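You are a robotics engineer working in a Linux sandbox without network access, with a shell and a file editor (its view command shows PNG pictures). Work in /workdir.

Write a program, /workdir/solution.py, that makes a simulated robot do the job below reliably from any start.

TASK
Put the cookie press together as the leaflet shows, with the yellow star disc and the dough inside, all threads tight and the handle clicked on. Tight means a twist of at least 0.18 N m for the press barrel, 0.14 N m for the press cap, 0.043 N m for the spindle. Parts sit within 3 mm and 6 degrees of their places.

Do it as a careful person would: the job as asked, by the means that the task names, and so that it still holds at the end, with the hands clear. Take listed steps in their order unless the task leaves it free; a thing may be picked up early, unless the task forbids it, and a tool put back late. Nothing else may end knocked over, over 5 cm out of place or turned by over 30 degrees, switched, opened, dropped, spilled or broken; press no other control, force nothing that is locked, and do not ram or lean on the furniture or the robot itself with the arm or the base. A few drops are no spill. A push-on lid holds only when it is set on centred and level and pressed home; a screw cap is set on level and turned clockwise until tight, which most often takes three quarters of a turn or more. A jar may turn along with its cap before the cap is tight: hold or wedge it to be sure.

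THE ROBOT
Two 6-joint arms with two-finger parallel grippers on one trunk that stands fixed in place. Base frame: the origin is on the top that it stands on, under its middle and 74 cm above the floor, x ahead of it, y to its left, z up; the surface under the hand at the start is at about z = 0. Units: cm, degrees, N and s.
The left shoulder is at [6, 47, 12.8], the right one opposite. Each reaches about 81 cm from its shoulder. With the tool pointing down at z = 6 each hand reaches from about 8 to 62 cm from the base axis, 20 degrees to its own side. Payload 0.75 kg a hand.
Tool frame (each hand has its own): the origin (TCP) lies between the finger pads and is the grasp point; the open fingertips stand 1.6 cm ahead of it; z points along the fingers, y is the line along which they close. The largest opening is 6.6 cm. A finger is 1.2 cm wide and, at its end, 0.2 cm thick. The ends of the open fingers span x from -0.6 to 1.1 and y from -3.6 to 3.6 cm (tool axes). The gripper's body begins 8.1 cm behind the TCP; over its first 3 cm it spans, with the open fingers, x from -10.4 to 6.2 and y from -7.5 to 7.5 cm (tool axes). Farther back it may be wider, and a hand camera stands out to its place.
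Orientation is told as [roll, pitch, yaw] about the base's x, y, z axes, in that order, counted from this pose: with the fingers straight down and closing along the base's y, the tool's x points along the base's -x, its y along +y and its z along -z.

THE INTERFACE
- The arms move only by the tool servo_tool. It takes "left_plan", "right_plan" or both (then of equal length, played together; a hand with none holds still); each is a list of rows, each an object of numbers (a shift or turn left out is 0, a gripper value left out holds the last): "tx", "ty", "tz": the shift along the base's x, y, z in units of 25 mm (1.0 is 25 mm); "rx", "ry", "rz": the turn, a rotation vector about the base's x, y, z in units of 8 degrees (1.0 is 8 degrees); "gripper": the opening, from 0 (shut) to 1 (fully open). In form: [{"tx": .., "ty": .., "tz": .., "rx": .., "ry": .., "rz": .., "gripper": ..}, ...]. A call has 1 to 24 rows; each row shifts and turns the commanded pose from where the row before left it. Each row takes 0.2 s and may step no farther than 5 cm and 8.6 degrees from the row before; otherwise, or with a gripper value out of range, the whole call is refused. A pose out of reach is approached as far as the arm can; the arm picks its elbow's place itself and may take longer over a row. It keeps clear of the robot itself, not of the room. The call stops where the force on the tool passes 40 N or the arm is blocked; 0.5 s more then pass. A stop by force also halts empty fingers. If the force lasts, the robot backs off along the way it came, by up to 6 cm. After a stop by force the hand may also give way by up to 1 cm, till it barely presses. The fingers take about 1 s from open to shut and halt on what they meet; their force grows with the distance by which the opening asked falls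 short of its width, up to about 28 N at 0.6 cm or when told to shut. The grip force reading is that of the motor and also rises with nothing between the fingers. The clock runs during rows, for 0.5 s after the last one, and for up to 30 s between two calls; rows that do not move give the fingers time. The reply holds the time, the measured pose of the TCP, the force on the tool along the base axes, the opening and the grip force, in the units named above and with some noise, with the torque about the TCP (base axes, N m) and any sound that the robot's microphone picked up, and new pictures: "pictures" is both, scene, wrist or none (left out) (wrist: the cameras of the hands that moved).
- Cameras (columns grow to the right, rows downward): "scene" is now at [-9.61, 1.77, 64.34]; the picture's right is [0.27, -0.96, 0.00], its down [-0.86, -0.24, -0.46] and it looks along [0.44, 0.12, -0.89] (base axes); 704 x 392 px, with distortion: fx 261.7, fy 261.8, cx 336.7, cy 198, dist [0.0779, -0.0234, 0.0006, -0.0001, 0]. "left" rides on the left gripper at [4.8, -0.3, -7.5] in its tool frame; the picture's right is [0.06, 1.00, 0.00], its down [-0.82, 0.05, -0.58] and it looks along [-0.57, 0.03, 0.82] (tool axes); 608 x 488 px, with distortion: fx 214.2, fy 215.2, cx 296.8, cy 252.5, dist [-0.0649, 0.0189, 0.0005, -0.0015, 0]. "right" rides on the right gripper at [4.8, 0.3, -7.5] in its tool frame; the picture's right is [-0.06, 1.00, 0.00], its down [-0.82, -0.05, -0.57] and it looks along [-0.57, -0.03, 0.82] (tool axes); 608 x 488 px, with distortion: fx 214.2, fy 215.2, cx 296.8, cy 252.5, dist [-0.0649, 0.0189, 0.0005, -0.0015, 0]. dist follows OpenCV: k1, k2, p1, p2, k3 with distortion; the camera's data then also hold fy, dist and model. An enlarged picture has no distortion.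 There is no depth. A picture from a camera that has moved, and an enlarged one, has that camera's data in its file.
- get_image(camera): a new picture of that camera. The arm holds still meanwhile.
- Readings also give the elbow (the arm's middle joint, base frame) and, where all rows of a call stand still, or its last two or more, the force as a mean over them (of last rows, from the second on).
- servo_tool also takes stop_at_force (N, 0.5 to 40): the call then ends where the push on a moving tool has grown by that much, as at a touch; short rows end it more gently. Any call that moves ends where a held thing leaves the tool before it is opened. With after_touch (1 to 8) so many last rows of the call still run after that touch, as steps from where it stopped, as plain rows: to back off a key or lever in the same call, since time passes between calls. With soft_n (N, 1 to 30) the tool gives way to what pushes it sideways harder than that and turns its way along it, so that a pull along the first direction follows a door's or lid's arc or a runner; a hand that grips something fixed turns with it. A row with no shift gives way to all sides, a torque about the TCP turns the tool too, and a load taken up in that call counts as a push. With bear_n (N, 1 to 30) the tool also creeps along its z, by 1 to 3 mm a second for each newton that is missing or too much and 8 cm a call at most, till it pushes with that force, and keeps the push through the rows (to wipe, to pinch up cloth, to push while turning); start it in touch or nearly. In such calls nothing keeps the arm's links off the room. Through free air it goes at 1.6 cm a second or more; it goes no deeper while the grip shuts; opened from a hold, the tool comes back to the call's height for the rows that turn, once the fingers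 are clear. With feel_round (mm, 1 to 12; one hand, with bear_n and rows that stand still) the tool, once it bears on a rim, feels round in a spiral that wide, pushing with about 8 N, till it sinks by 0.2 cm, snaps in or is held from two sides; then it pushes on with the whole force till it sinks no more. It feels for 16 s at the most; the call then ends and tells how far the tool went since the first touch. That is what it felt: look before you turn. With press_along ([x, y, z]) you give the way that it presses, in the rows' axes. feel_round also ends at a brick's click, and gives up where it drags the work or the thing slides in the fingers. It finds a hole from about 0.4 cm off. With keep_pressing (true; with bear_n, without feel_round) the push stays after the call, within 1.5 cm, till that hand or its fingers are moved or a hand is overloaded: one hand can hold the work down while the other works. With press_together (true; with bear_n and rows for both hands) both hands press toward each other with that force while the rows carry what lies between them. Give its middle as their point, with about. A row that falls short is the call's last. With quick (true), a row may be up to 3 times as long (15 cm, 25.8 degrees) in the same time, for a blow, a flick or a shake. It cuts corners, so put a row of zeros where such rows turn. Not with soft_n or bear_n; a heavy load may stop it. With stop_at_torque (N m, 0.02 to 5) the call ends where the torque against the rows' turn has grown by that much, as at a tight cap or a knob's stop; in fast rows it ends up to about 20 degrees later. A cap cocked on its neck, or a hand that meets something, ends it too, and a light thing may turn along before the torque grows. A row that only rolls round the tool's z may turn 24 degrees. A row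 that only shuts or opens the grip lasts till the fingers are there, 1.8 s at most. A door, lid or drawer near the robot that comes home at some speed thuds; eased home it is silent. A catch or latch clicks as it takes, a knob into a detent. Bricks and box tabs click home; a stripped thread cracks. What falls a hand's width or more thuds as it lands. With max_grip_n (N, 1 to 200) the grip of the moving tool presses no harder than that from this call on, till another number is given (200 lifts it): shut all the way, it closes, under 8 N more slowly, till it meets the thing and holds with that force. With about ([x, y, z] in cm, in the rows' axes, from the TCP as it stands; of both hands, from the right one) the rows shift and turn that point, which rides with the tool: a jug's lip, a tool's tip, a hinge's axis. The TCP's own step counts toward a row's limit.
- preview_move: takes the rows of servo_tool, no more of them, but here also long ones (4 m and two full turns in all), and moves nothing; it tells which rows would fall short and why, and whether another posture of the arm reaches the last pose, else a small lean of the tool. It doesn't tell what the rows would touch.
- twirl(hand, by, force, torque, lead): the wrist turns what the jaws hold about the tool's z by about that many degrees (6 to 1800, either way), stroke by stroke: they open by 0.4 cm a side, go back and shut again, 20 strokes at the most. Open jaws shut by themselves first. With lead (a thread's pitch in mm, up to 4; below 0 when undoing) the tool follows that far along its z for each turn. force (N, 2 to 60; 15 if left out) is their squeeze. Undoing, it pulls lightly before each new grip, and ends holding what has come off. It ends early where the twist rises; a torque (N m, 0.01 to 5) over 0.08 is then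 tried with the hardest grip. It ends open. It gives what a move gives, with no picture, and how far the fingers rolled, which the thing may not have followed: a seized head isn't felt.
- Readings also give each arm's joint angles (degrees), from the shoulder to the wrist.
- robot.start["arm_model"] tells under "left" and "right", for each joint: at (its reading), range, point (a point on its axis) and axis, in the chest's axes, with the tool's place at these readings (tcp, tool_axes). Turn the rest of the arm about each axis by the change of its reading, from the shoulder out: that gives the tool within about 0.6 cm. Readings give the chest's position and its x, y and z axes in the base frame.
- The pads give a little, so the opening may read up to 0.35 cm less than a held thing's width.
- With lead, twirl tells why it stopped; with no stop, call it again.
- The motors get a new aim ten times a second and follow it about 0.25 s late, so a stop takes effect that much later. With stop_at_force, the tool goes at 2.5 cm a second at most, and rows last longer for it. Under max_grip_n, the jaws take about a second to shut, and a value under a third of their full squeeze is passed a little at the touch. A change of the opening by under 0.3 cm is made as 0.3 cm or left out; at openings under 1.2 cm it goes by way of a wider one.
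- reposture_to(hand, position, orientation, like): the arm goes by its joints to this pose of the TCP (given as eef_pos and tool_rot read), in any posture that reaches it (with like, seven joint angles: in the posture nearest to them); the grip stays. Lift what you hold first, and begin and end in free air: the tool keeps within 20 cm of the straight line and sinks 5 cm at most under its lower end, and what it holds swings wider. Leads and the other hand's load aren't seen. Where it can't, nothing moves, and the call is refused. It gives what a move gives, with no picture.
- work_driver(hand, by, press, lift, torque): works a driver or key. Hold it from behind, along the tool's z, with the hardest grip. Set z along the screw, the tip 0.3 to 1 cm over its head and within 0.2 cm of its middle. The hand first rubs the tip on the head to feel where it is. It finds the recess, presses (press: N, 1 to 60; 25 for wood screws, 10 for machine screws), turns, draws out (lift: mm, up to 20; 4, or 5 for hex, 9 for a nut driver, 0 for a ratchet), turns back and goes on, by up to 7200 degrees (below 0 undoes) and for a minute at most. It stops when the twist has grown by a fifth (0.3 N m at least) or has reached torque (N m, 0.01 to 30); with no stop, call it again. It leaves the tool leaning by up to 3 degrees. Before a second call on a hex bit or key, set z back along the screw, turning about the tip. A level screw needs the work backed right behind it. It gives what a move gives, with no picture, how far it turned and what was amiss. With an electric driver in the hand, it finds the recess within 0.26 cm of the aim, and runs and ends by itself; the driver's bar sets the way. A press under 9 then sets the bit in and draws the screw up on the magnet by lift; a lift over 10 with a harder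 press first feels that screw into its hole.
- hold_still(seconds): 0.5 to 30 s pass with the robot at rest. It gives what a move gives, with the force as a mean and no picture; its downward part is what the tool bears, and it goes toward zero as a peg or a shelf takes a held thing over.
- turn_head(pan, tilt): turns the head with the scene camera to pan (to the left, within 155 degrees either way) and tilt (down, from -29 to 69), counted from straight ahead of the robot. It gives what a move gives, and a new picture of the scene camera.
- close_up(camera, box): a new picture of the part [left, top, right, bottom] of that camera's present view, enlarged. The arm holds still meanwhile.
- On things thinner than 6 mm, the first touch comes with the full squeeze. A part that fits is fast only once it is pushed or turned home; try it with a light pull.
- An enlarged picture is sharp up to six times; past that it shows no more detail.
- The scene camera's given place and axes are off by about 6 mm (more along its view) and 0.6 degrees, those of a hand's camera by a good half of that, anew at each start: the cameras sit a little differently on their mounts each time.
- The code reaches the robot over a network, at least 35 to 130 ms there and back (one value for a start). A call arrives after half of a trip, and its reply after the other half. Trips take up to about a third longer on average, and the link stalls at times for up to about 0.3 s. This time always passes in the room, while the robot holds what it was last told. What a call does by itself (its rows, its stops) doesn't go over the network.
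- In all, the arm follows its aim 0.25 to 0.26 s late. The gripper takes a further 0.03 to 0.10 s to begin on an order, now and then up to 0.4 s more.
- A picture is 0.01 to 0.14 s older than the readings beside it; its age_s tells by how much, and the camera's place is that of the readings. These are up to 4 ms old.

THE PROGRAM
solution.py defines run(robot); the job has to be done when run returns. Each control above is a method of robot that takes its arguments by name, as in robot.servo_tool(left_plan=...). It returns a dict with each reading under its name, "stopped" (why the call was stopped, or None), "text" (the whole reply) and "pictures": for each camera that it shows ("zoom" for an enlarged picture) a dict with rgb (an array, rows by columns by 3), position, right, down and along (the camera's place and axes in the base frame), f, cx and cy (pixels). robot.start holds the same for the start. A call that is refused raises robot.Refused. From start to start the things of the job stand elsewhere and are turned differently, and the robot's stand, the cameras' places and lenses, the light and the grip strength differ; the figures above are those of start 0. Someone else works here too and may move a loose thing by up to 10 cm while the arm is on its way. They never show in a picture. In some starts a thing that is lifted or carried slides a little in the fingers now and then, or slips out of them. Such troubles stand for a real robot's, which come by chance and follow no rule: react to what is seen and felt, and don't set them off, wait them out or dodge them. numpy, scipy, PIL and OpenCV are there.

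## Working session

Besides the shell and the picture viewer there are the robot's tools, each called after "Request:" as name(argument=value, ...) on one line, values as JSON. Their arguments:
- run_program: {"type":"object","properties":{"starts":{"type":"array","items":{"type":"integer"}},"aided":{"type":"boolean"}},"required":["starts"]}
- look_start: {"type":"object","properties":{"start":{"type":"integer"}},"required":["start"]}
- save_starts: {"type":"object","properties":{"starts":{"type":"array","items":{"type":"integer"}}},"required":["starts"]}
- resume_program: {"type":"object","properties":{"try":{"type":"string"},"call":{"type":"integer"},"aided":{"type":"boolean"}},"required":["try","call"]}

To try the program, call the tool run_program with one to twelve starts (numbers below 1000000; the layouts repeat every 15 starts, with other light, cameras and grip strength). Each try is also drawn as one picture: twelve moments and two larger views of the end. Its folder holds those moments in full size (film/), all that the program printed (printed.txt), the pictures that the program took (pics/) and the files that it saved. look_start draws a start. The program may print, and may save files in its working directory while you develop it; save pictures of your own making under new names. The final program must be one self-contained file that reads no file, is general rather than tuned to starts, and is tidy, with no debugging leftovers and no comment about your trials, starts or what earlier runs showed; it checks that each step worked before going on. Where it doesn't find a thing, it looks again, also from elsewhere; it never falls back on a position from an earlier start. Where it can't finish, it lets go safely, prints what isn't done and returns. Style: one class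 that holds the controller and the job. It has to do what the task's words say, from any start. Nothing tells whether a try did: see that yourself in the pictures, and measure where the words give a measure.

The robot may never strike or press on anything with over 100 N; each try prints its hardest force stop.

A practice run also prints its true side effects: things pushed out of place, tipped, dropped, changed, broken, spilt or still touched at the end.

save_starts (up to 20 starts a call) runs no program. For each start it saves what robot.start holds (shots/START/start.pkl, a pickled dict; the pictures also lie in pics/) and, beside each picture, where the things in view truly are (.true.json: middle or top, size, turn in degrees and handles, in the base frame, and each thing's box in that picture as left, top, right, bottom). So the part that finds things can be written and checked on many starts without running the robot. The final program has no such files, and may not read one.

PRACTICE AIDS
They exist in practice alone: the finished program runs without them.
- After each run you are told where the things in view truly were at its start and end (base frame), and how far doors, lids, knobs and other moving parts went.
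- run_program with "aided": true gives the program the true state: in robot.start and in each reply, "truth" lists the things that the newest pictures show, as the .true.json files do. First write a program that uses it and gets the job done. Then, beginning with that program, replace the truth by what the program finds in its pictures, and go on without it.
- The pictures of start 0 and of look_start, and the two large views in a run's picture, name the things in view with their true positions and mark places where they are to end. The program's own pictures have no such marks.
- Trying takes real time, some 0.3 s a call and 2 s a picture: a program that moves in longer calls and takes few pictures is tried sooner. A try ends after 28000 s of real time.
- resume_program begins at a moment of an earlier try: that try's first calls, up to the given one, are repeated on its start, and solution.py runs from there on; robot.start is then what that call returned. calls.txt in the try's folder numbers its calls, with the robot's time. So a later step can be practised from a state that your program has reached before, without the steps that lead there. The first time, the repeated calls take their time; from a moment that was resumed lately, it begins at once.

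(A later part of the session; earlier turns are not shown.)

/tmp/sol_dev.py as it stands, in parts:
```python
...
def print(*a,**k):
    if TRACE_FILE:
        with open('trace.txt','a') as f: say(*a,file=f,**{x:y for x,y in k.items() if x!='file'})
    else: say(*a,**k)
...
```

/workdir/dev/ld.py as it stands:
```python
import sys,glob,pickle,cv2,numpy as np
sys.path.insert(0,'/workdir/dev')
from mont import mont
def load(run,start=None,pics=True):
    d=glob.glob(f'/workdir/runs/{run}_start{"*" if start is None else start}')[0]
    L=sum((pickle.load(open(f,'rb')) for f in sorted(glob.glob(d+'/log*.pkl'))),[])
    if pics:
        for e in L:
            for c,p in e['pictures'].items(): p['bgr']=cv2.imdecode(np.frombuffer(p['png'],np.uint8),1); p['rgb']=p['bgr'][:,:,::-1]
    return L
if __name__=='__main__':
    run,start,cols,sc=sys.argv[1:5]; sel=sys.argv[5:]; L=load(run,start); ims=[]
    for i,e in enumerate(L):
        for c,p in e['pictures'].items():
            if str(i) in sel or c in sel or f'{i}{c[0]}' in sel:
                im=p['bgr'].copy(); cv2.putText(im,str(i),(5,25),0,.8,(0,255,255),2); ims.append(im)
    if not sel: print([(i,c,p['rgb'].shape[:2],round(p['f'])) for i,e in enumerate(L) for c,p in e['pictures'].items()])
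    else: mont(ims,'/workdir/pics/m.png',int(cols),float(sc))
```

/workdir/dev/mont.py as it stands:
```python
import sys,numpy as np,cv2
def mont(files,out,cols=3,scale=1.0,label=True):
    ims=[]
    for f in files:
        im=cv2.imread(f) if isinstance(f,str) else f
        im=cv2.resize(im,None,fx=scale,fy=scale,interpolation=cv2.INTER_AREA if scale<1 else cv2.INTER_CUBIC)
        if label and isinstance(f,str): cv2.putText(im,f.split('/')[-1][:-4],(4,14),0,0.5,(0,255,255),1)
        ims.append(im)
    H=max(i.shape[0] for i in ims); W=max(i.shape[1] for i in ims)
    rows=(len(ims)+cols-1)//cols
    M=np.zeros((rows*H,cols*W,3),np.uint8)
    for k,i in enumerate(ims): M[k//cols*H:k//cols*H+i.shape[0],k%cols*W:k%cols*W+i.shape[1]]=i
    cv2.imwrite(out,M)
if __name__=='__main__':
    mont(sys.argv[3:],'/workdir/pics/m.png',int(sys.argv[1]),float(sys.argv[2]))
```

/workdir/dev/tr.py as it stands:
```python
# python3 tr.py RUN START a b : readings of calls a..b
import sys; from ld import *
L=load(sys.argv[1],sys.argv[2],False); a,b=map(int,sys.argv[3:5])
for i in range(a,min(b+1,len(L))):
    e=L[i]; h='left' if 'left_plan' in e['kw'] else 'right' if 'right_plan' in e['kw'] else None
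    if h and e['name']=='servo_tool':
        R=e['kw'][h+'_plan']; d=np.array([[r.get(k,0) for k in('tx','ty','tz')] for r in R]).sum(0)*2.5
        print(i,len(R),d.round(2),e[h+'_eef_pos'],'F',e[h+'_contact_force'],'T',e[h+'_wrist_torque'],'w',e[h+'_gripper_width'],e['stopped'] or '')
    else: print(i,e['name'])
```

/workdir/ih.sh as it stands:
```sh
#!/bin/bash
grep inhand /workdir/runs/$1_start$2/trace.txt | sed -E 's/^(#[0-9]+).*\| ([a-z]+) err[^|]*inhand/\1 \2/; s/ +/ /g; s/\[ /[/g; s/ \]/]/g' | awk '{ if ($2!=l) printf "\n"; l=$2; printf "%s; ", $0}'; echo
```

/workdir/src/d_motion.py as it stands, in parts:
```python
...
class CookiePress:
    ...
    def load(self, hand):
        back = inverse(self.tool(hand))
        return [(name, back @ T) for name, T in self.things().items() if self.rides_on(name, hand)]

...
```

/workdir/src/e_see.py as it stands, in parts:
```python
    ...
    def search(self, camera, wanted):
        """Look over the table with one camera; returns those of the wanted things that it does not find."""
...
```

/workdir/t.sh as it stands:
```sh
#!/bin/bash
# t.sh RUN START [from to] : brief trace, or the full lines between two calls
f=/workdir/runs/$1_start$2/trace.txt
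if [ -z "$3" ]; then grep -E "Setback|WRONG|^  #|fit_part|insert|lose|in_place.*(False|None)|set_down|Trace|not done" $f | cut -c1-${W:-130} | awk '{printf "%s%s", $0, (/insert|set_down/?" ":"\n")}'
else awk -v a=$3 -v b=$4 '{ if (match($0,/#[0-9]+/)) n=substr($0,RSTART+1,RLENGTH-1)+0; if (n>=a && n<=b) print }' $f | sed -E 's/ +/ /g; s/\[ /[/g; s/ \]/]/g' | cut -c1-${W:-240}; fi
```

```bash
cd /workdir && cat dev/sn.py dev/tz.py dev/dbg.py
```

```text
# s=at(run,start,k): state just before the observe/search whose pictures end at or contain call k
import gzip,pickle,sys,os,cv2,numpy as np,functools,glob
from ld import load
src=''.join(open(f).read() for f in sorted(glob.glob('/workdir/src/*.py')))+open('/workdir/dev/harness.py').read()
exec(compile(src,'src','exec'))
class Replay:
    Refused=type('Refused',(Exception,),{})
    def __init__(s,L,i): s.L=L; s.i=i-1
    def __getattr__(s,name):
        if name=='log': raise AttributeError
        def f(**kw):
            s.i+=1; e=s.L[s.i]; assert e['name']==name,(s.i,e['name'],name)
            return e|{'pictures':{c:p|{'rgb':cv2.imdecode(np.frombuffer(p['png'],np.uint8),1)[:,:,::-1]} for c,p in e['pictures'].items()}}
        return f
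@functools.lru_cache(2)
def data(run,st): return load(run,st,False),pickle.load(gzip.open('/workdir/runs/%s_start%s/snap.gz'%(run,st)))
def at(run,st,k):
    L,SN=data(run,st); i=max(j for j in SN if j<=k); x=pickle.loads(SN[i]); s=CookiePress.__new__(CookiePress)
    s.slots={name: slice(6 * k, 6 * k + 6) for k, name in enumerate([*HANDS, *CAMERAS.values(), *SHAPES])}; s.parts=dict(PARTS); s.setbacks=0; s.barrel_ends_known=False
    vars(s).update(x.get('rest',{}))
    s.frames,s.covariance,s.arms,s.last,s.robot,s.fitted=x['frames'],x['cov'].astype(float),x['arms'],x['last'],Replay(L,i),x['fitted']
    s.truth={TN[t['name']]:t for e in L[:i+1] for t in e.get('truth') or []}; s.fn,s.args,s.index=x['fn'],x['args'],i
    return s
def go(s): return getattr(s,s.fn)(*s.args)
def err(s,n): return s.middle(n)-s.truth[n]['centre']
def inhand(s,n): T=s.frames[n].pose; return np.r_[T[:3,3]+s.parts[n].grip*T[:3,2],T[:2,2]*57.3]
import sys,pickle
import numpy as np
run,st=sys.argv[1:3]; names=sys.argv[3].split(','); a,b=(int(x) for x in sys.argv[4:6]) if len(sys.argv)>4 else (0,9999)
from ld import load; L=load(run,st,False)
last=None
for i,e in enumerate(L):
    if a<=i<=b and e.get('truth'):
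        o=' '.join('%s %s y%s t%s |'%(t['name'][-6:],t['centre'],t['yaw'],t['tilt']) for t in e['truth'] if any(n in t['name'] for n in names))
        if o and o!=last: print(i,o); last=o
# python3 dbg.py RUN START cols scale pattern... : overlays of matches
import sys,glob,pickle,re,cv2,numpy as np
from mont import mont
run,start,cols,sc=sys.argv[1:5]
D=pickle.load(open(glob.glob(f'/workdir/runs/{run}_start{start}')[0]+'/dbg.pkl','rb'))
ims=[cv2.imdecode(np.frombuffer(D[f],np.uint8),1) for f in sorted(D) if any(re.search(p,f) for p in sys.argv[5:])]
print(len(ims)); mont(ims[:24],'/workdir/pics/m.png',int(cols),float(sc))
```

```bash
cd /workdir && for s in 31 34 37 38 39; do echo "=== $s"; W=110 ./t.sh 046 $s; echo; done 2>&1 | head -150
```

```text
=== 31
Setback: the ring is not where it was.
#139 set_down(left)   #188 insert(left,disc) height 3.22 true [12.4, -2.6, 3.4]  #196 fit_part(disc)  
#279 set_down(left)   #337 set_down(left)   #400 insert(left,barrel) height 2.46 true [12.6, -3.0, 7.7]  #493 fit_part(barrel)  [15s]
#581 insert(left,dough) height 7.50 true [13.6, -3.1, 11.2]  #589 fit_part(dough)  [4s]
#663 insert(right,piston) height 9.21 true [13.6, -2.9, 10.7]  #670 fit_part(piston)  
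#730 insert(right,cap) height 11.83 true [13.7, -2.8, 13.2]  #782 fit_part(cap)  [5s]
#858 insert(right,spindle) height 13.52 true [13.8, -3.0, 18.6]  #932 fit_part(spindle)  [6s]
  #1003 servo_tool: heard: snap
#1003 insert(right,handle) height 21.35 true [13.8, -2.9, 22.6]  #1010 fit_part(handle)  

=== 34
#142 set_down(right)   #204 insert(left,disc) height 3.25 true [11.9, -2.5, 3.4]  #214 fit_part(disc)  [4s]
#311 set_down(left)   #366 set_down(left)   #411 set_down(left)   #464 set_down(left)   Setback: cannot get a straight hold of the barrel.
#524 set_down(left)   #573 set_down(left)   #628 set_down(left)   #679 set_down(left)   Setback: cannot get a straight hold of the barrel.
#741 set_down(left)   #795 insert(left,barrel) height 2.45 true [11.8, -3.2, 7.7]  #874 fit_part(barrel)  [9s]
#960 insert(left,dough) height 7.38 true [11.9, -2.3, 11.0]  #967 fit_part(dough)  
Setback: the piston is not where it was.
  #1059 servo_tool: right hand out of reach, approached as far as the arm can: row 1 (row 1: the arm would mee
Setback: the right hand fell short.
#1078 fit_part(piston)  
  #1109 servo_tool: stopped in row 6 (right hand): the held thing left the tool; the commanded pose is now the
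Setback: stopped in row 6 (right hand): the held thing left the tool; the commanded pose is now the measured o
#1111 lose(cap)  
#1168 insert(right,cap) height 11.87 true [11.9, -2.4, 13.2]  #1227 fit_part(cap)  
Setback: the spindle is not where it was.
Setback: the spindle is not where it was.
#1355 insert(right,spindle) height 13.62 true [12.2, -3.0, 18.6]  #1436 fit_part(spindle)  [6s]
#1504 insert(right,handle) height 21.57 true [11.9, -3.2, 22.7]    #1508 servo_tool: heard: snap
#1515 fit_part(handle)  

=== 37
#134 set_down(right)   #183 insert(left,disc) height 3.16 true [12.2, -3.0, 3.5]  #191 fit_part(disc)  [5s]
#276 set_down(left)   Setback: the barrel is not where it was.
Setback: the barrel is not where it was.
Setback: the barrel is not where it was.
Setback: the barrel is not where it was.
Setback: the barrel is not where it was.
Setback: the barrel is not where it was.
#398 set_down(left)   Setback: the barrel is not where it was.
Setback: the barrel is not where it was.

=== 38
#145 insert(left,disc) height 3.14 true [12.5, -2.1, 3.5]  #155 fit_part(disc)  
#241 set_down(left)   #302 insert(left,barrel) height 2.50 true [12.6, -2.4, 7.7]  #387 fit_part(barrel)  [14s]
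#468 insert(left,dough) height 7.26 true [11.6, -1.9, 10.8]  #476 fit_part(dough)  
Setback: the piston is not where it was.
#591 insert(right,piston) height 9.10 true [11.5, -1.8, 10.5]  #598 fit_part(piston)  
#670 insert(right,cap) height 11.87 true [11.5, -1.7, 13.2]  #729 fit_part(cap)  [5s]
#803 insert(right,spindle) height 13.60 true [11.8, -1.6, 18.6]  #881 fit_part(spindle)  [6s]
#953 insert(right,handle) height 21.60 true [11.6, -2.1, 22.7]    #960 servo_tool: heard: snap
#968 fit_part(handle)  [4s]

=== 39
#138 set_down(right)   #187 set_down(right)   #252 insert(left,disc) height 3.20 true [23.2, -1.7, 3.4]  #260 fit_part(disc)  [8s]
#327 set_down(right)   #402 set_down(left)   #452 set_down(left)   Setback: the barrel does not go in.
#615 set_down(left)   Setback: the fingers came down on something at the ring.
  #664 servo_tool: stopped in row 3 (left hand): the force on the tool passed its limit at 41 N (the readings 
Setback: stopped in row 3 (left hand): the force on the tool passed its limit at 41 N (the readings are from a
Setback: cannot find the barrel.
Setback: cannot find the barrel.
Setback: cannot find the barrel.
Setback: cannot find the barrel.
Setback: cannot find the barrel.
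```

```bash
cd /workdir && cat dev/ld.py dev/mont.py; W=200 ./t.sh 046 39 180 420 | head -70
```

```text
import sys,glob,pickle,cv2,numpy as np
sys.path.insert(0,'/workdir/dev')
from mont import mont
def load(run,start=None,pics=True):
    d=glob.glob(f'/workdir/runs/{run}_start{"*" if start is None else start}')[0]
    L=sum((pickle.load(open(f,'rb')) for f in sorted(glob.glob(d+'/log*.pkl'))),[])
    if pics:
        for e in L:
            for c,p in e['pictures'].items(): p['bgr']=cv2.imdecode(np.frombuffer(p['png'],np.uint8),1); p['rgb']=p['bgr'][:,:,::-1]
    return L
if __name__=='__main__':
    run,start,cols,sc=sys.argv[1:5]; sel=sys.argv[5:]; L=load(run,start); ims=[]
    for i,e in enumerate(L):
        for c,p in e['pictures'].items():
            if str(i) in sel or c in sel or f'{i}{c[0]}' in sel:
                im=p['bgr'].copy(); cv2.putText(im,str(i),(5,25),0,.8,(0,255,255),2); ims.append(im)
    if not sel: print([(i,c,p['rgb'].shape[:2],round(p['f'])) for i,e in enumerate(L) for c,p in e['pictures'].items()])
    else: mont(ims,'/workdir/pics/m.png',int(cols),float(sc))
import sys,numpy as np,cv2
def mont(files,out,cols=3,scale=1.0,label=True):
    ims=[]
    for f in files:
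        im=cv2.imread(f) if isinstance(f,str) else f
        im=cv2.resize(im,None,fx=scale,fy=scale,interpolation=cv2.INTER_AREA if scale<1 else cv2.INTER_CUBIC)
        if label and isinstance(f,str): cv2.putText(im,f.split('/')[-1][:-4],(4,14),0,0.5,(0,255,255),1)
        ims.append(im)
    H=max(i.shape[0] for i in ims); W=max(i.shape[1] for i in ims)
    rows=(len(ims)+cols-1)//cols
    M=np.zeros((rows*H,cols*W,3),np.uint8)
    for k,i in enumerate(ims): M[k//cols*H:k//cols*H+i.shape[0],k%cols*W:k%cols*W+i.shape[1]]=i
    cv2.imwrite(out,M)
if __name__=='__main__':
    mont(sys.argv[3:],'/workdir/pics/m.png',int(sys.argv[1]),float(sys.argv[2]))
#183 bear(right,0) tcp [23.18 -1.84 2.91] j6 -80 F 1 tw 0.02 w 5.85 
#187 set_down(right) 
#193 approach(left,4) to [7.8 15.4 3.35] lean 0 q [-87. -0. 121. -0. 59. 143.] 
#195 observe(left,disc) blu+ gre+ dis+ | disc err [-0.1 -0.2 0.01] tilt 0.0/0 
#198 observe(left,disc) blu+ gre+ dis+ | disc err [-0.09 -0.2 0.01] tilt 0.0/0 
#212 observe(left,disc) blu+ gre+ dis+ | disc err [-0.08 -0.23 0.01] tilt 0.0/0 
#219 grip(left,disc) tcp [7.79 15.51 3.24] j6 143 F 3 tw -0.02 w 4.79 
#222 observe(left,disc) blu+ gre+ dis+ | disc err [-0.05 -0.16 -0.02] tilt 0.8/0 inhand [0.1 0.01 -0.14] [0.23 -0.12] 
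#222 take(disc) 
#224 approach(left,1) to [22.99 -1.82 4.31] lean 0 q [-71. 36. 68. -0. 75. 139.] 
#227 observe(left,ring,disc) pis+ blu+ cap+ gre+ rin+ dis+ | ring err [-0.14 -0.16 -0.05] tilt 0.0/0 | disc err [-0.16 -0.22 -0.03] tilt 0.4/0 inhand [0.11 0.02 -0.15] [0.31 -0.17] 
#239 observe(left,ring,disc) pis+ blu+ cap+ gre+ rin+ dis+ | ring err [-0.14 -0.16 -0.05] tilt 0.0/0 | disc err [-0.13 -0.23 -0.02] tilt 1.2/1 inhand [0.12 0.02 -0.16] [0.37 -0.17] 
#246 creep(left,0) True miss [-0.11 0.04 0.02 -1.61 -0.78] tcp [23.08 -1.75 4.32] j6 139 F 3 tw -0.03 w 4.76 
#252 creep(left,0) True miss [-0.03 0.19 0. -1.51 -0.15] tcp [22.99 -1.89 4.19] j6 139 F 6 tw -0.04 w 4.76 
#252 insert(left,disc) height 3.20 true [23.2, -1.7, 3.4] 
#253 bear(left,0) tcp [22.91 -1.8 4.17] j6 139 F 4 tw -0.01 w 4.76 
#254 mount(left,disc) tcp [22.94 -1.69 4.06] j6 139 F 0 tw -0.02 w 6.56 
#260 observe(left,ring,disc) pis+ blu+ cap+ gre+ rin+ dis+ | ring err [-0.08 -0.24 -0.05] tilt 0.0/0 | disc err [-0.09 -0.13 -0.01] tilt 0.1/0 
#260 in_place(disc,left) True 
#260 fit_part(disc) [8s]
#270 survey() 
#270 choose_site() [23. -2. 0.] 
#274 approach(right,4) to [22.82 -2.73 3.01] lean 0 q [69. 27. 82. 0. 72. -82.] 
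#276 observe(right,ring) blo+ pis+ blu+ gre+ rin+ | ring err [-0.09 -0.25 -0.05] tilt 0.0/0 
#279 observe(right,ring) pis+ blu+ cap+ gre+ rin+ | ring err [-0.08 -0.24 -0.05] tilt 0.0/0 
#294 observe(right,ring) pis+ blu+ cap+ gre+ rin+ | ring err [-0.08 -0.24 -0.05] tilt 0.1/0 
#301 grip(right,ring) tcp [22.73 -2.74 3.02] j6 -82 F 2 tw -0.01 w 5.85 
#304 observe(right,ring) pis+ blu+ cap+ gre+ rin+ | ring err [-0.06 -0.27 0.03] tilt 1.5/0 inhand [0.09 0.01 0.03] [0.46 0.36] 
#304 take(ring) 
#306 approach(right,2) to [22.93 -1.95 3.03] lean 1 q [70. 31. 81. -0. 69. -81.] 
#308 observe(right,ring) pis+ blu+ cap+ gre+ rin+ | ring err [-0.09 -0.27 -0.06] tilt 0.3/1 inhand [0.09 0.01 0.04] [0.5 0.62] 
#320 creep(right,0) True miss [-0.02 -0.11 -0.09 1. 0.02] tcp [22.95 -1.78 3.02] j6 -80 F 5 tw 0.06 w 5.85 
#321 bear(right,0) tcp [22.93 -1.79 3.01] j6 -79 F -1 tw -0.03 w 5.85 
#326 creep(right) True miss [-0.1 0.08 0.12 2.2 -0.48] tcp [23.06 -1.77 3.71] j6 -79 F 0 tw 0.02 w 6.60 
#327 set_down(right) 
#333 approach(left,0) to [23.71 9.49 8.5] lean 0 q [-65. 16. 97. 0. 67. -70.] 
#335 observe(left,barrel) rin+ blo+ sau+ bar+ | barrel err [-0.11 -0.26 0.01] tilt 90.0/90 
#340 approach(left,0) to [23.68 9.49 11.] lean 0 q [-65. 14. 94. -0. 72. -71.] 
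#342 observe(left,barrel) rin+ blo+ dou+ sau+ bar+ | barrel err [-0.12 -0.26 0.01] tilt 90.0/90 
#348 approach(left,0) to [20.69 9.19 8.5] lean 0 q [-69. 14. 100. 0. 66. 106.] 
#350 observe(left,barrel) rin+ pis+ bar+ | barrel err [-0.11 -0.25 0.01] tilt 90.0/90 
#355 approach(left,0) to [20.7 9.2 11.] lean 0 q [-69. 12. 96. -0. 71. 105.] 
#357 observe(left,barrel) rin+ blo+ pis+ bar+ | barrel err [-0.11 -0.26 0.01] tilt 90.0/90 
#360 tell_ends(left) ends [0.26 0.29 0.25 0.3 0.25 0.29 0.25 0.28] 
#363 approach(left,7) to [22.19 9.34 2.71] lean 0 q [-67. 14. 98. 0. 69. 18.] 
#365 observe(left,barrel) blu+ rin+ spi+ pis+ bar+ | barrel err [-0.11 -0.25 -0.01] tilt 90.0/90 
#368 observe(left,barrel) blu+ rin+ spi+ pis+ bar+ | barrel err [-0.1 -0.25 -0.01] tilt 89.9/90 
#380 observe(left,barrel) rin+ pis+ blo+ han+ bar+ | barrel err [-0.1 -0.25 -0.01] tilt 89.9/90 
#381 grip(left,barrel) tcp [22.12 9.48 2.53] j6 17 F 5 tw 0.03 w 4.66 
#384 observe(left,barrel) rin+ spi+ pis+ blo+ bar+ | barrel err [-0.06 -0.14 0.] tilt 90.0/90 inhand [4.18 0.02 0.13] [57.29 0.07] 
#384 take(barrel) [7s]
#386 approach(left,2) to [22.05 14.05 2.57] lean 1 q [-64. 12. 112. 1. 56. 85.] 
#388 observe(left,barrel) rin+ gre+ blu+ cap+ bar+ | barrel err [-0.07 -0.19 -0.] tilt 89.7/90 inhand [4.17 0.02 0.09] [57.3 0.05] 
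#398 bear(left,0) tcp [22.02 14.16 2.52] j6 85 F 4 tw 0.10 w 4.66 
#402 set_down(left) 
#405 approach(left,7) to [21.96 14.11 2.7] lean 45 q [-43. 14. 109. -44. 77. 126.] 
#407 observe(left,barrel) rin+ gre+ blu+ blo+ bar+ | barrel err [-0.12 -0.12 0.] tilt 90.0/90 
#410 observe(left,barrel) rin+ gre+ blu+ blo+ bar+ | barrel err [-0.11 -0.12 0.] tilt 90.0/90 
```

```bash
cd /workdir && W=220 ./t.sh 046 39 452 670 | cut -c1-220
```

```text
#452 set_down(left) 
#455 approach(left,6) to [22.07 13.98 9.5] lean 0 q [-64. 3. 101. 0. 76. 46.] 
#457 observe(left,barrel) gre! blu+ rin+ blo+ pis+ bar+ | barrel err [-0.08 -0.2 -0.05] tilt 0.0/0 
#460 observe(left,barrel) gre+ blu+ rin+ blo+ bar+ | barrel err [-0.08 -0.19 -0.05] tilt 0.0/0 
#470 observe(left,barrel) gre+ blu+ rin+ blo+ bar+ | barrel err [-0.08 -0.19 -0.05] tilt 0.0/0 
#471 grip(left,barrel) tcp [22.11 14.02 9.5] j6 46 F 6 tw -0.08 w 4.83 
#474 observe(left,barrel) gre+ rin+ pis+ cap+ bar+ | barrel err [-0.04 -0.1 -0.] tilt 0.3/0 inhand [0.01 0.01 -0.02] [-0.68 -0.22] 
#474 take(barrel) 
#477 approach(left,1) to [23.04 -1.81 12.39] lean 1 q [-71. 34. 57. 1. 90. -152.] 
#480 observe(left,ring,barrel) pis+ blo+ blu+ rin+ bar+ | ring err [-0.1 -0.09 -0.03] tilt 0.0/0 | barrel err [-0.15 -0.22 0.44] tilt 1.0/1 inhand [0.1 0.01 0.08] [-1.69 -0.19] 
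#488 creep(left,0) True miss [-0.04 0.17 -0.08 -0.41 0.14] tcp [23.04 -1.93 13.08] j6 -152 F 1 tw -0.01 w 4.83 
#491 observe(left,ring,barrel) pis+ blo+ blu+ rin+ bar+ | ring err [-0.11 -0.08 -0.03] tilt 0.0/0 | barrel err [-0.16 -0.3 0.38] tilt 0.4/0 inhand [0.1 0.01 0.15] [-1.7 -0.17] 
#498 creep(left,0) True miss [0.07 0.09 0.03 -1.2 0.15] tcp [22.92 -1.98 12.59] j6 -152 F -2 tw -0.00 w 4.83 
#502 creep(left,0) False miss [-0.02 0.11 -0.8 -1.48 0.29] tcp [22.99 -2.05 12.41] j6 -152 F 11 tw -0.03 w 4.83 
#503 bear(left,6) tcp [23. -2.05 12.41] j6 -152 F 15 tw -0.01 w 4.83 
#510 creep(left) True miss [-0.12 0. 0.06 -2.79 0.34] tcp [23.07 -2.16 12.99] j6 -152 F -6 tw 0.03 w 4.83 
#513 observe(left,ring,barrel) blo+ pis+ blu+ rin+ bar+ | ring err [-0.16 -0.16 -0.63] tilt 0.1/1 | barrel err [-0.23 -0.23 0.33] tilt 2.1/1 inhand [0.14 0.01 0.2] [-2.37 -0.14] 
#525 creep(left,0) False miss [-0.1 0.13 -0.8 -2.54 0.12] tcp [23.24 -2.29 12.46] j6 -152 F 18 tw -0.10 w 4.83 
#526 bear(left,6) tcp [23.24 -2.28 12.46] j6 -153 F 7 tw -0.06 w 4.83 
#536 observe(left,ring,barrel) blo+ pis+ blu+ rin+ bar+ | ring err [-0.1 -0.13 -0.53] tilt 0.1/2 | barrel err [-0.15 -0.2 0.28] tilt 2.8/2 inhand [0.15 0.01 0.23] [-2.91 -0.11] 
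#548 creep(left,0) False miss [-0.03 0.17 -0.83 -2.65 -0.91] tcp [23.4 -2.56 12.5] j6 -154 F 20 tw -0.03 w 4.83 
#549 bear(left,6) tcp [23.39 -2.53 12.49] j6 -154 F 6 tw -0.01 w 4.83 
#557 creep(left) True miss [-0.16 0.24 0.02 -2.67 -1.35] tcp [23.62 -2.49 13.12] j6 -155 F 1 tw 0.06 w 4.83 
#560 observe(left,ring,barrel) blo+ pis+ rin+ bar+ | ring err [-0.09 0.02 -0.73] tilt 0.1/1 | barrel err [-0.21 -0.18 0.19] tilt 2.3/1 inhand [0.16 0.01 0.26] [-3.69 -0.03] 
#568 creep(left,0) True miss [-0.03 -0.14 0.08 -3.32 -0.79] tcp [23.62 -2.41 12.65] j6 -156 F -6 tw -0.02 w 4.83 
#573 creep(left,0) False miss [0.03 0.13 -0.75 -3. -0.75] tcp [23.54 -2.62 12.48] j6 -156 F 20 tw 0.05 w 4.83 
#574 bear(left,6) tcp [23.55 -2.62 12.48] j6 -156 F 14 tw 0.07 w 4.83 
#581 creep(left) True miss [0.14 -0.01 -0.03 -3.4 -0.96] tcp [23.46 -2.7 13.18] j6 -157 F -6 tw -0.03 w 4.83 
Setback: the barrel does not go in.
#590 approach(left,2) to [30.08 12.12 9.77] lean 4 q [-57. 15. 90. 3. 76. -118.] 
#592 observe(left,barrel) dou+ gre+ bar+ | barrel err [-0.04 -0.28 0.14] tilt 0.8/0 inhand [0.09 0.01 0.25] [-2.76 -0.15] 
#594 creep(left) False miss [-0.19 0.12 -1.58 -0.17 0.55] tcp [30.15 11.91 12.13] j6 -118 F 26 tw -0.10 w 4.86 
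#610 bear(left,0) tcp [29.91 12.46 9.51] j6 -117 F 19 tw -0.03 w 4.83 
#615 set_down(left) 
#625 survey() barrel[1.5 0.5 -2.3] [5s]
#625 choose_site() [23. -2. 0.] 
#629 approach(left,4) to [28.47 13.15 3.27] lean 30 q [-71. 15. 105. 34. 64. -107.] 
#631 observe(left,ring) sau+ rin+ | ring err [-0.06 -0.09 -0.05] tilt 0.0/0 
#634 observe(left,ring) sau+ rin+ | ring err [-0.07 -0.09 -0.05] tilt 0.0/0 
#641 creep(left) False miss [-0.01 0.42 -0.66 1.23 0.72] tcp [28.46 12.73 3.93] j6 -113 F 17 tw 0.16 w 6.60 
Setback: the fingers came down on something at the ring.
#657 survey() barrel[1.5 0.5 -2.3] 
#657 choose_site() [23. -2. 0.] 
#661 approach(left,4) to [28.46 13.22 3.27] lean 30 q [-71. 12. 109. 36. 59. -100.] 
#663 observe(left,ring) rin+ | ring err [-0.25 0.01 -0.05] tilt 0.0/0 
 #664 servo_tool: stopped in row 3 (left hand): the force on the tool passed its limit at 41 N (the readings are from after the stop); the commanded pose is now the measured one
Setback: stopped in row 3 (left hand): the force on the tool passed its limit at 41 N (the readings are from after the stop); the commanded pose is now the measured one.
Setback: cannot find the barrel.
Setback: cannot find the barrel.
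Setback: cannot find the barrel.
Setback: cannot find the barrel.
Setback: cannot find the barrel.
```

```bash
cd /workdir && grep -l "left the tool" runs/*/trace.txt runs/*/printed.txt 2>/dev/null; cat runs/046_start34/printed.txt | head -20; ls runs/046_start34; for r in runs/04[346]*; do grep -B1 "is not where it was" $r/trace.txt | grep observe | sed "s|^|${r#runs/} |" | cut -c1-150; done
```

```text
runs/042_start4/trace.txt
runs/042_start5/trace.txt
runs/046_start34/trace.txt
runs/021_start0/printed.txt
cpu 135 calls 1521
calls.txt
dbg.pkl
film
film.png
log00.pkl
log01.pkl
log02.pkl
log03.pkl
log04.pkl
log05.pkl
log06.pkl
log07.pkl
log08.pkl
log09.pkl
log10.pkl
log11.pkl
log12.pkl
log13.pkl
log14.pkl
log15.pkl
pics
printed.txt
snap.gz
solution.py
trace.txt
043_start3 #679 observe(right,ring,cap)  blu+ han+ rin! cap! | ring err [ 1.78 -2.25 -0.04] tilt 0.0/1 | cap err [ 1.99 -2.05 -0.39] tilt 0.0/1 
044_start30 #702 observe(left,barrel)  spi+ rin+ blo+ sau+ bar! | barrel err [15.37 10.92 -1.85] tilt 180.0/0 
044_start30 #904 observe(right,barrel)  bar! | barrel err [ 17.74 -32.51  -1.75] tilt 180.0/0 
044_start36 #611 observe(left,barrel)  bar! | barrel err [17.43 19.77 -1.75] tilt 0.0/0 
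046_start31 #92 observe(right,ring)  spi+ blo+ rin! | ring err [ 2.57 -5.37 -0.04] tilt 0.0/0 
046_start34 #982 observe(right,piston)  blo+ cap+ blu+ pis! | piston err [-7.83  3.68 -0.04] tilt 0.2/0 
046_start34 #1242 observe(right,spindle)  blo+ spi! | spindle err [-0.05 -0.01  0.08] tilt 0.5/0 
046_start34 #1259 observe(right,spindle)  blo+ han+ rin+ spi! | spindle err [-0.05 -0.01  0.08] tilt 0.5/0 
046_start37 #281 observe(left,barrel)  dou+ blu+ gre+ rin+ bar! | barrel err [-0.02 -0.14 -0.  ] tilt 90.0/90 
046_start37 #295 observe(left,barrel)  dou+ blu+ gre+ rin+ bar! | barrel err [-0.22  0.08 -0.  ] tilt 90.0/90 
046_start37 #309 observe(left,barrel)  dou+ blu+ rin+ bar! | barrel err [-0.22  0.08 -0.01] tilt 90.0/90 
046_start37 #323 observe(left,barrel)  dou+ gre+ rin+ bar! | barrel err [-0.22  0.08 -0.01] tilt 90.0/90 
046_start37 #337 observe(left,barrel)  dou+ gre+ rin+ bar! | barrel err [-0.21  0.08 -0.01] tilt 90.0/90 
046_start37 #351 observe(left,barrel)  dou+ gre+ rin+ bar! | barrel err [-0.21  0.08 -0.01] tilt 90.0/90 
046_start37 #403 observe(left,barrel)  dou+ blu+ gre+ rin+ bar! | barrel err [-0.21  0.13 -0.  ] tilt 90.0/90 
046_start37 #417 observe(left,barrel)  dou+ blu+ gre+ rin+ bar! | barrel err [-0.22  0.1  -0.  ] tilt 90.0/90 
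046_start38 #512 observe(right,piston)  rin+ blo+ cap+ pis! | piston err [-0.11  0.07 -0.11] tilt 0.0/0 grep: runs/043_start0/trace.txt: No such file or directory
grep: runs/043_start1/trace.txt: No such file or directory
grep: runs/043_start4/trace.txt: No such file or directory
grep: runs/043_start6/trace.txt: No such file or directory
grep: runs/043_start7/trace.txt: No such file or directory
grep: runs/043_start8/trace.txt: No such file or directory
grep: runs/043_start9/trace.txt: No such file or directory
```

```bash
cd /workdir/dev && cat > mm.py <<'EOF'
# python3 mm.py cols scale run:start:regex ...
import sys,glob,pickle,re,cv2,numpy as np
from mont import mont
ims=[]
for a in sys.argv[3:]:
    run,st,p=a.split(':')
    D=pickle.load(open(f'/workdir/runs/{run}_start{st}/dbg.pkl','rb'))
    ims+=[cv2.imdecode(np.frombuffer(D[f],np.uint8),1) for f in sorted(D) if re.search(p,f)]
print(len(ims)); mont(ims[:30],'/workdir/pics/m.png',int(sys.argv[1]),float(sys.argv[2]))
EOF
python3 mm.py 4 1 046:34:1242_spi 046:34:1259_spi 046:38:0512_pis 046:37:0281_bar 046:31:0092_ring 046:34:0982_pis
```

```text
10
```

View /workdir/pics/m.png

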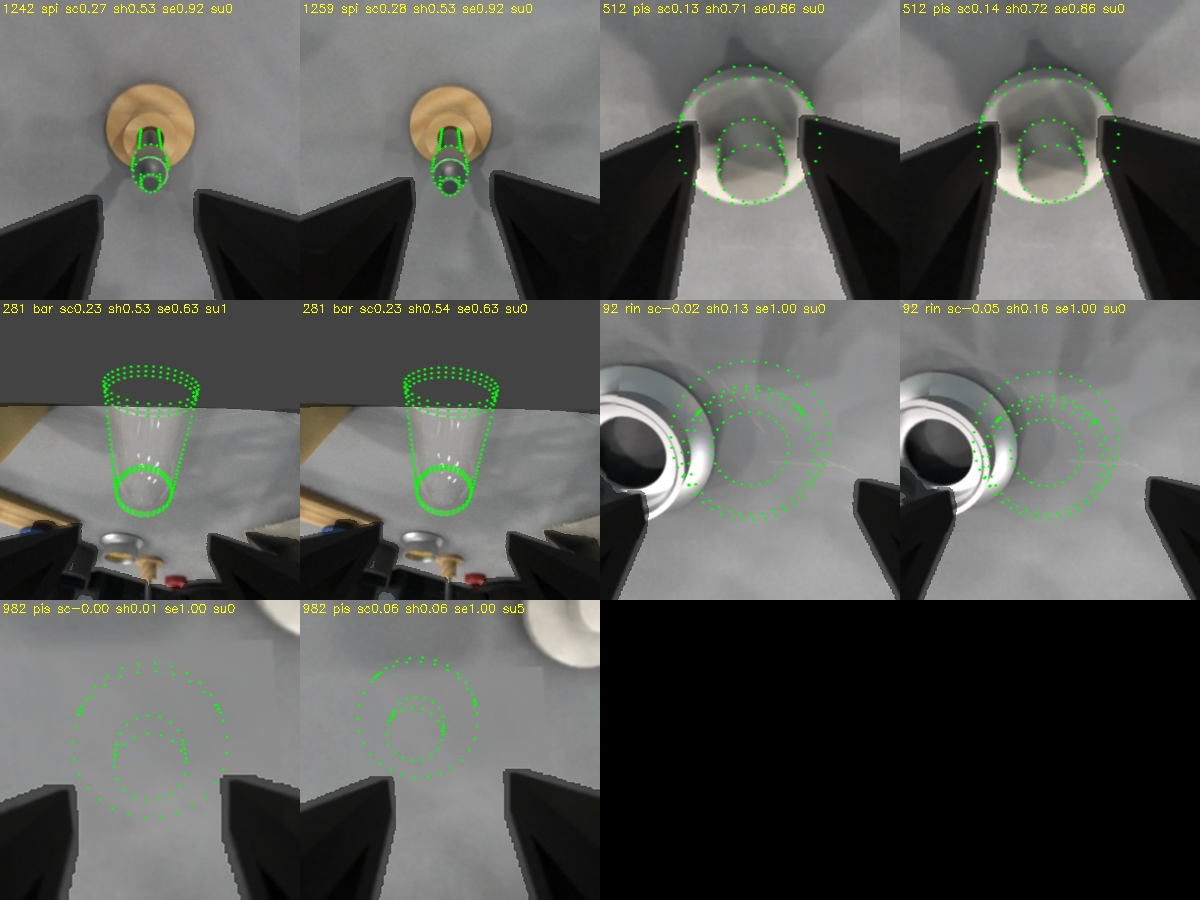

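```bash
cd /workdir && ./ih.sh 046 34 | cut -c1-900; ./ih.sh 046 39 | cut -c1-600; W=200 ./t.sh 046 34 1015 1112; grep -h "left the tool" runs/042_start[45]/trace.txt | cut -c1-200
```

```text
#118 ring [-0.09 0.01 -0.1] [-1.79 0.27] ; #122 ring [-0.09 0.01 -0.11] [-1.75 0.39] ; 
#174 disc [0.01 0.01 -0.08] [0.11 -0.04] ; #179 disc [0.08 0.01 -0.06] [1.91 -0.13] ; #190 disc [0.09 0.01 -0.06] [1.94 -0.16] ; 
#291 barrel [4.18 0.01 0.12] [57.3 0.09] ; #295 barrel [4.24 0.01 0.07] [57.3 0.17] ; #346 barrel [4.3 -0.01 0.27] [57.3 -0.12] ; #350 barrel [4.3 -0.01 0.25] [57.3 -0.17] ; #390 barrel [4.3 -0.01 0.01] [57.3 0.01] ; #394 barrel [4.3 -0.01 -0.02] [57.3 0.] ; #444 barrel [4.29 0.01 0.18] [57.3 0.04] ; #448 barrel [4.29 0.01 0.15] [57.29 0.04] ; #507 barrel [4.15 0.01 0.18] [57.3 0.07] ; #511 barrel [4.15 0. 0.16] [57.3 0.07] ; #553 barrel [4.17 0.01 0.26] [57.3 0.1] ; #557 barrel [4.18 0.01 0.24] [57.3 0.15] ; #608 barrel [4.24 0.01 0.17] [57.3 0.07] ; #612 barrel [4.23 0.01 0.16] [57.29 0.09] ; #658 barrel [4.26 0. 0.14] [57.3 -0.04] ; #663 barrel [4.29 0.01 0.17] [57.3 -0.03] ; #719 barrel [2.59 0.02 -3.25] [34.38 0.07] ; #724 barrel [2.6 0.02 -3.26] [34.38 0.09] ; #766 barrel [-0. -0. -0.08] [0.22 0.03] ; #771 barrel [-0. 0. -0.08] [0.25 0.01] ; #782 barrel [-0. 0. -0.09] [0.24 -0.01] 
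#916 dough [-0.04 0.01 -0.06] [0.14 -0.2] ; #922 dough [-0.04 0.01 -0.06] [0.11 -0.22] ; #934 dough [-0.04 0.01 -0.06] [0.09 -0.24] ; 
#1023 piston [0.06 0. -0.09] [0.67 0.] ; #1030 piston [0.06 0. -0.07] [0.67 -0.01] ; #1043 piston [0.51 0.02 0.45] [12.44 0.28] ; 
#1107 cap [-0.04 0.01 -0.] [-0.67 -0.16] ; #1138 cap [-0.03 0.01 -0.09] [-0.57 -0.08] ; #1144 cap [-0.03 0.01 -0.09] [-0.76 -0.06] ; #1156 cap [-0.04 0.01 -0.09] [-0.87 -0.06] ; 
#1291 spindle [0.04 -0.01 -0.01] [-0.39 0.23] ; #1298 spindle [0.04 -0. 0.01] [-0.32 0.23] ; #1310 spindle [0.04 0. 0.01] [-0.27 0.24] ; #1327 spindle [0.05 0. -0.11] [-0.02 0.41] ; #1338 spindle [0.06 0. -0.05] [0.05 0.47] ; #1355 spindle [0.06 0.01 0.06] [0.61 0.31] ; 
#1471 handle [-0.02 0.01 0.02] [0.46 -0.42] ; #1478 handle [-0.01 0.01 0.01] [0.53 -0.46] ; #1485 handle [-0. 0.01 -0.01] [0.47 -0.48] ; 

#117 handle [-0.1 0.01 -0.] [-0.81 -0.15] ; #121 handle [-0.11 0.01 0.] [-0.95 -0.24] ; 
#165 ring [-0.08 0.01 -0.01] [1.01 -0.26] ; #169 ring [-0.08 0.01 -0.02] [1.05 -0.25] ; 
#222 disc [0.1 0.01 -0.14] [0.23 -0.12] ; #227 disc [0.11 0.02 -0.15] [0.31 -0.17] ; #239 disc [0.12 0.02 -0.16] [0.37 -0.17] ; 
#304 ring [0.09 0.01 0.03] [0.46 0.36] ; #308 ring [0.09 0.01 0.04] [0.5 0.62] ; 
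#384 barrel [4.18 0.02 0.13] [57.29 0.07] ; #388 barrel [4.17 0.02 0.09] [57.3 0.05] ; #431 barrel [3.11 -0.01 -2.94] [40.38 -0.19] ; #435 barrel [3.13 -0.02 -2.93] [40.4 -0.32] ; #474 barrel [0.01 0.01 -0.02] [-0.68 -0.22] ; #480 barrel [0.1 0.01 0.08] [-1.69 -0.19] ; #491 barrel [0.1 0.01 0.15] [-1.7 -0.17] ; #513 barrel [0.14 0.01 0.2] [-2.37 -0.14] ; #536 barrel [0.15 0.01 0.23] [-2.91 -0.11] ; #560 barrel [0.16 0.01 0.26] [-3.69 -0.03] ; #592 barrel [0.09 0.01 0.25] [-2.76 -0.15] ; 
#1020 grip(right,piston) tcp [34.09 -17.53 2.96] j6 -74 F 2 tw -0.03 w 1.68 
#1023 observe(right,piston) blo+ cap+ pis+ | piston err [-0.04 -0.06 0.02] tilt 0.9/0 inhand [0.06 0. -0.09] [0.67 0.] 
#1023 take(piston) 
#1026 approach(right,1) to [11.75 -2.48 15.45] lean 1 q [83. 17. 78. -1. 84. -87.] 
#1030 observe(right,ring,barrel,piston) blo+ cap+ rin+ bar+ pis? | ring err [-0.01 0.01 -0.06] tilt 0.1/0 | barrel err [-0.03 -0. -0.01] tilt 0.2/0 | piston err [0.02 0.06 -0.02] tilt 0.3/1 inhand [0.
#1043 observe(right,ring,barrel,piston) blo+ cap+ rin+ bar+ pis+ | ring err [-0.01 0.01 -0.06] tilt 0.1/0 | barrel err [-0.03 -0. -0.01] tilt 0.2/0 | piston err [0.11 0.03 -0.51] tilt 12.4/2 inhand [0
 #1059 servo_tool: right hand out of reach, approached as far as the arm can: row 1 (row 1: the arm would meet the robot's body; short by 0.5 cm and 0.0 degrees)
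Setback: the right hand fell short.
#1062 bear(right,0) tcp [11.23 -2.14 14.64] j6 -74 F -5 tw 0.00 w 1.65 
#1063 mount(right,piston) tcp [11.23 -2.14 14.64] j6 -74 F -4 tw 0.02 w 2.27 
#1075 survey() 
#1078 observe(scene,ring,piston) rin+ pis+ | ring err [-0.01 0.05 -0.06] tilt 0.1/0 | piston err [0.04 -0.01 -0.08] tilt 0.4/0 
#1078 in_place(piston) True 
#1078 fit_part(piston) 
#1085 survey() 
#1085 choose_site() [11.79 -2.45 -0.] 
#1088 approach(right,4) to [4.37 -21.37 3.34] lean 0 q [93. -10. 133. -0. 57. -77.] 
#1090 observe(right,cap) rin+ cap+ | cap err [-0.03 0.03 -0.06] tilt 0.1/0 
#1093 observe(right,cap) cap+ | cap err [-0.03 0.03 -0.06] tilt 0.1/0 
#1100 observe(right,cap) cap+ | cap err [-0.03 0.03 -0.06] tilt 0.1/0 
#1104 grip(right,cap) tcp [4.38 -21.36 3.35] j6 -77 F 0 tw 0.02 w 2.13 
#1107 observe(right,cap) cap+ | cap err [-0.01 0.02 -0.01] tilt 0.3/0 inhand [-0.04 0.01 -0.] [-0.67 -0.16] 
#1107 take(cap) 
 #1109 servo_tool: stopped in row 6 (right hand): the held thing left the tool; the commanded pose is now the measured one
Setback: stopped in row 6 (right hand): the held thing left the tool; the commanded pose is now the measured one.
#1111 lose(cap) 
  #166 servo_tool: stopped in row 22 (left hand): the held thing left the tool; the commanded pose is now the measured one
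Setback: stopped in row 22 (left hand): the held thing left the tool; the commanded pose is now the measured one.
  #160 servo_tool: stopped in row 15 (left hand): the held thing left the tool; the commanded pose is now the measured one
Setback: stopped in row 15 (left hand): the held thing left the tool; the commanded pose is now the measured one.
```

```bash
cd /workdir/dev && python3 mm.py 4 1 046:34:1023_pis 046:34:1030_pis 046:34:1043_pis 046:39:0480_bar 046:39:0491_bar; python3 tz.py 046 39 barrel 470 500; python3 tr.py 046 39 470 482 2>/dev/null | cut -c1-160
```

```text
8
470 barrel [22.2, 14.2, 5.3] y-123.0 t0 |
472 barrel [22.1, 14.2, 6.7] y-122.0 t0 |
476 barrel [21.5, 6.3, 8.8] y25.0 t1 |
477 barrel [23.1, -1.8, 9.0] y68.0 t1 |
481 barrel [23.2, -1.7, 8.7] y68.0 t0 |
482 barrel [23.2, -1.8, 8.7] y68.0 t1 |
483 barrel [23.2, -1.5, 8.3] y68.0 t0 |
484 barrel [23.2, -1.5, 8.1] y68.0 t1 |
485 barrel [23.3, -1.7, 8.2] y68.0 t0 |
486 barrel [23.3, -1.7, 8.4] y68.0 t0 |
487 barrel [23.2, -1.5, 8.3] y69.0 t1 |
488 barrel [23.2, -1.7, 8.3] y69.0 t0 |
492 barrel [23.2, -1.8, 8.3] y69.0 t0 |
493 barrel [23.1, -1.7, 7.9] y69.0 t1 |
494 barrel [23.2, -1.6, 7.7] y69.0 t1 |
495 barrel [23.2, -1.5, 7.7] y69.0 t1 |
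496 barrel [23.2, -1.7, 7.8] y68.0 t0 |
497 barrel [23.2, -1.8, 7.8] y68.0 t0 |
498 barrel [23.1, -1.8, 7.8] y69.0 t0 |
499 barrel [23.1, -1.8, 7.7] y69.0 t0 |
470 close_up
471 2 [0. 0. 0.] [22.11, 14.15, 9.42] F [1.6, -1.6, 6.0] T [0.31, 0.07, -0.09] w 4.83 
472 4 [ 0.16 -0.33  2.73] [22.06, 14.19, 10.85] F [0.8, -1.7, -6.9] T [-0.18, -0.23, -0.02] w 4.83 
473 get_image
474 close_up
475 preview_move
476 24 [-0.68 -7.84  1.9 ] [21.56, 6.34, 13.45] F [-4.1, 11.1, -4.1] T [-0.19, -0.2, -0.05] w 4.83 
477 10 [ 1.5  -8.02  0.27] [23.06, -1.76, 13.71] F [-6.6, 17.8, -4.5] T [-0.27, -0.01, -0.03] w 4.83 
478 get_image
479 close_up
480 close_up
481 1 [ 0.02  0.04 -0.26] [23.11, -1.79, 13.38] F [-5.6, 16.9, -5.2] T [-0.26, 0.02, -0.03] w 4.83 
482 1 [-0.    0.08 -0.18] [23.12, -1.81, 13.38] F [-0.3, 3.5, 1.2] T [0.19, 0.18, 0.0] w 4.83 
```

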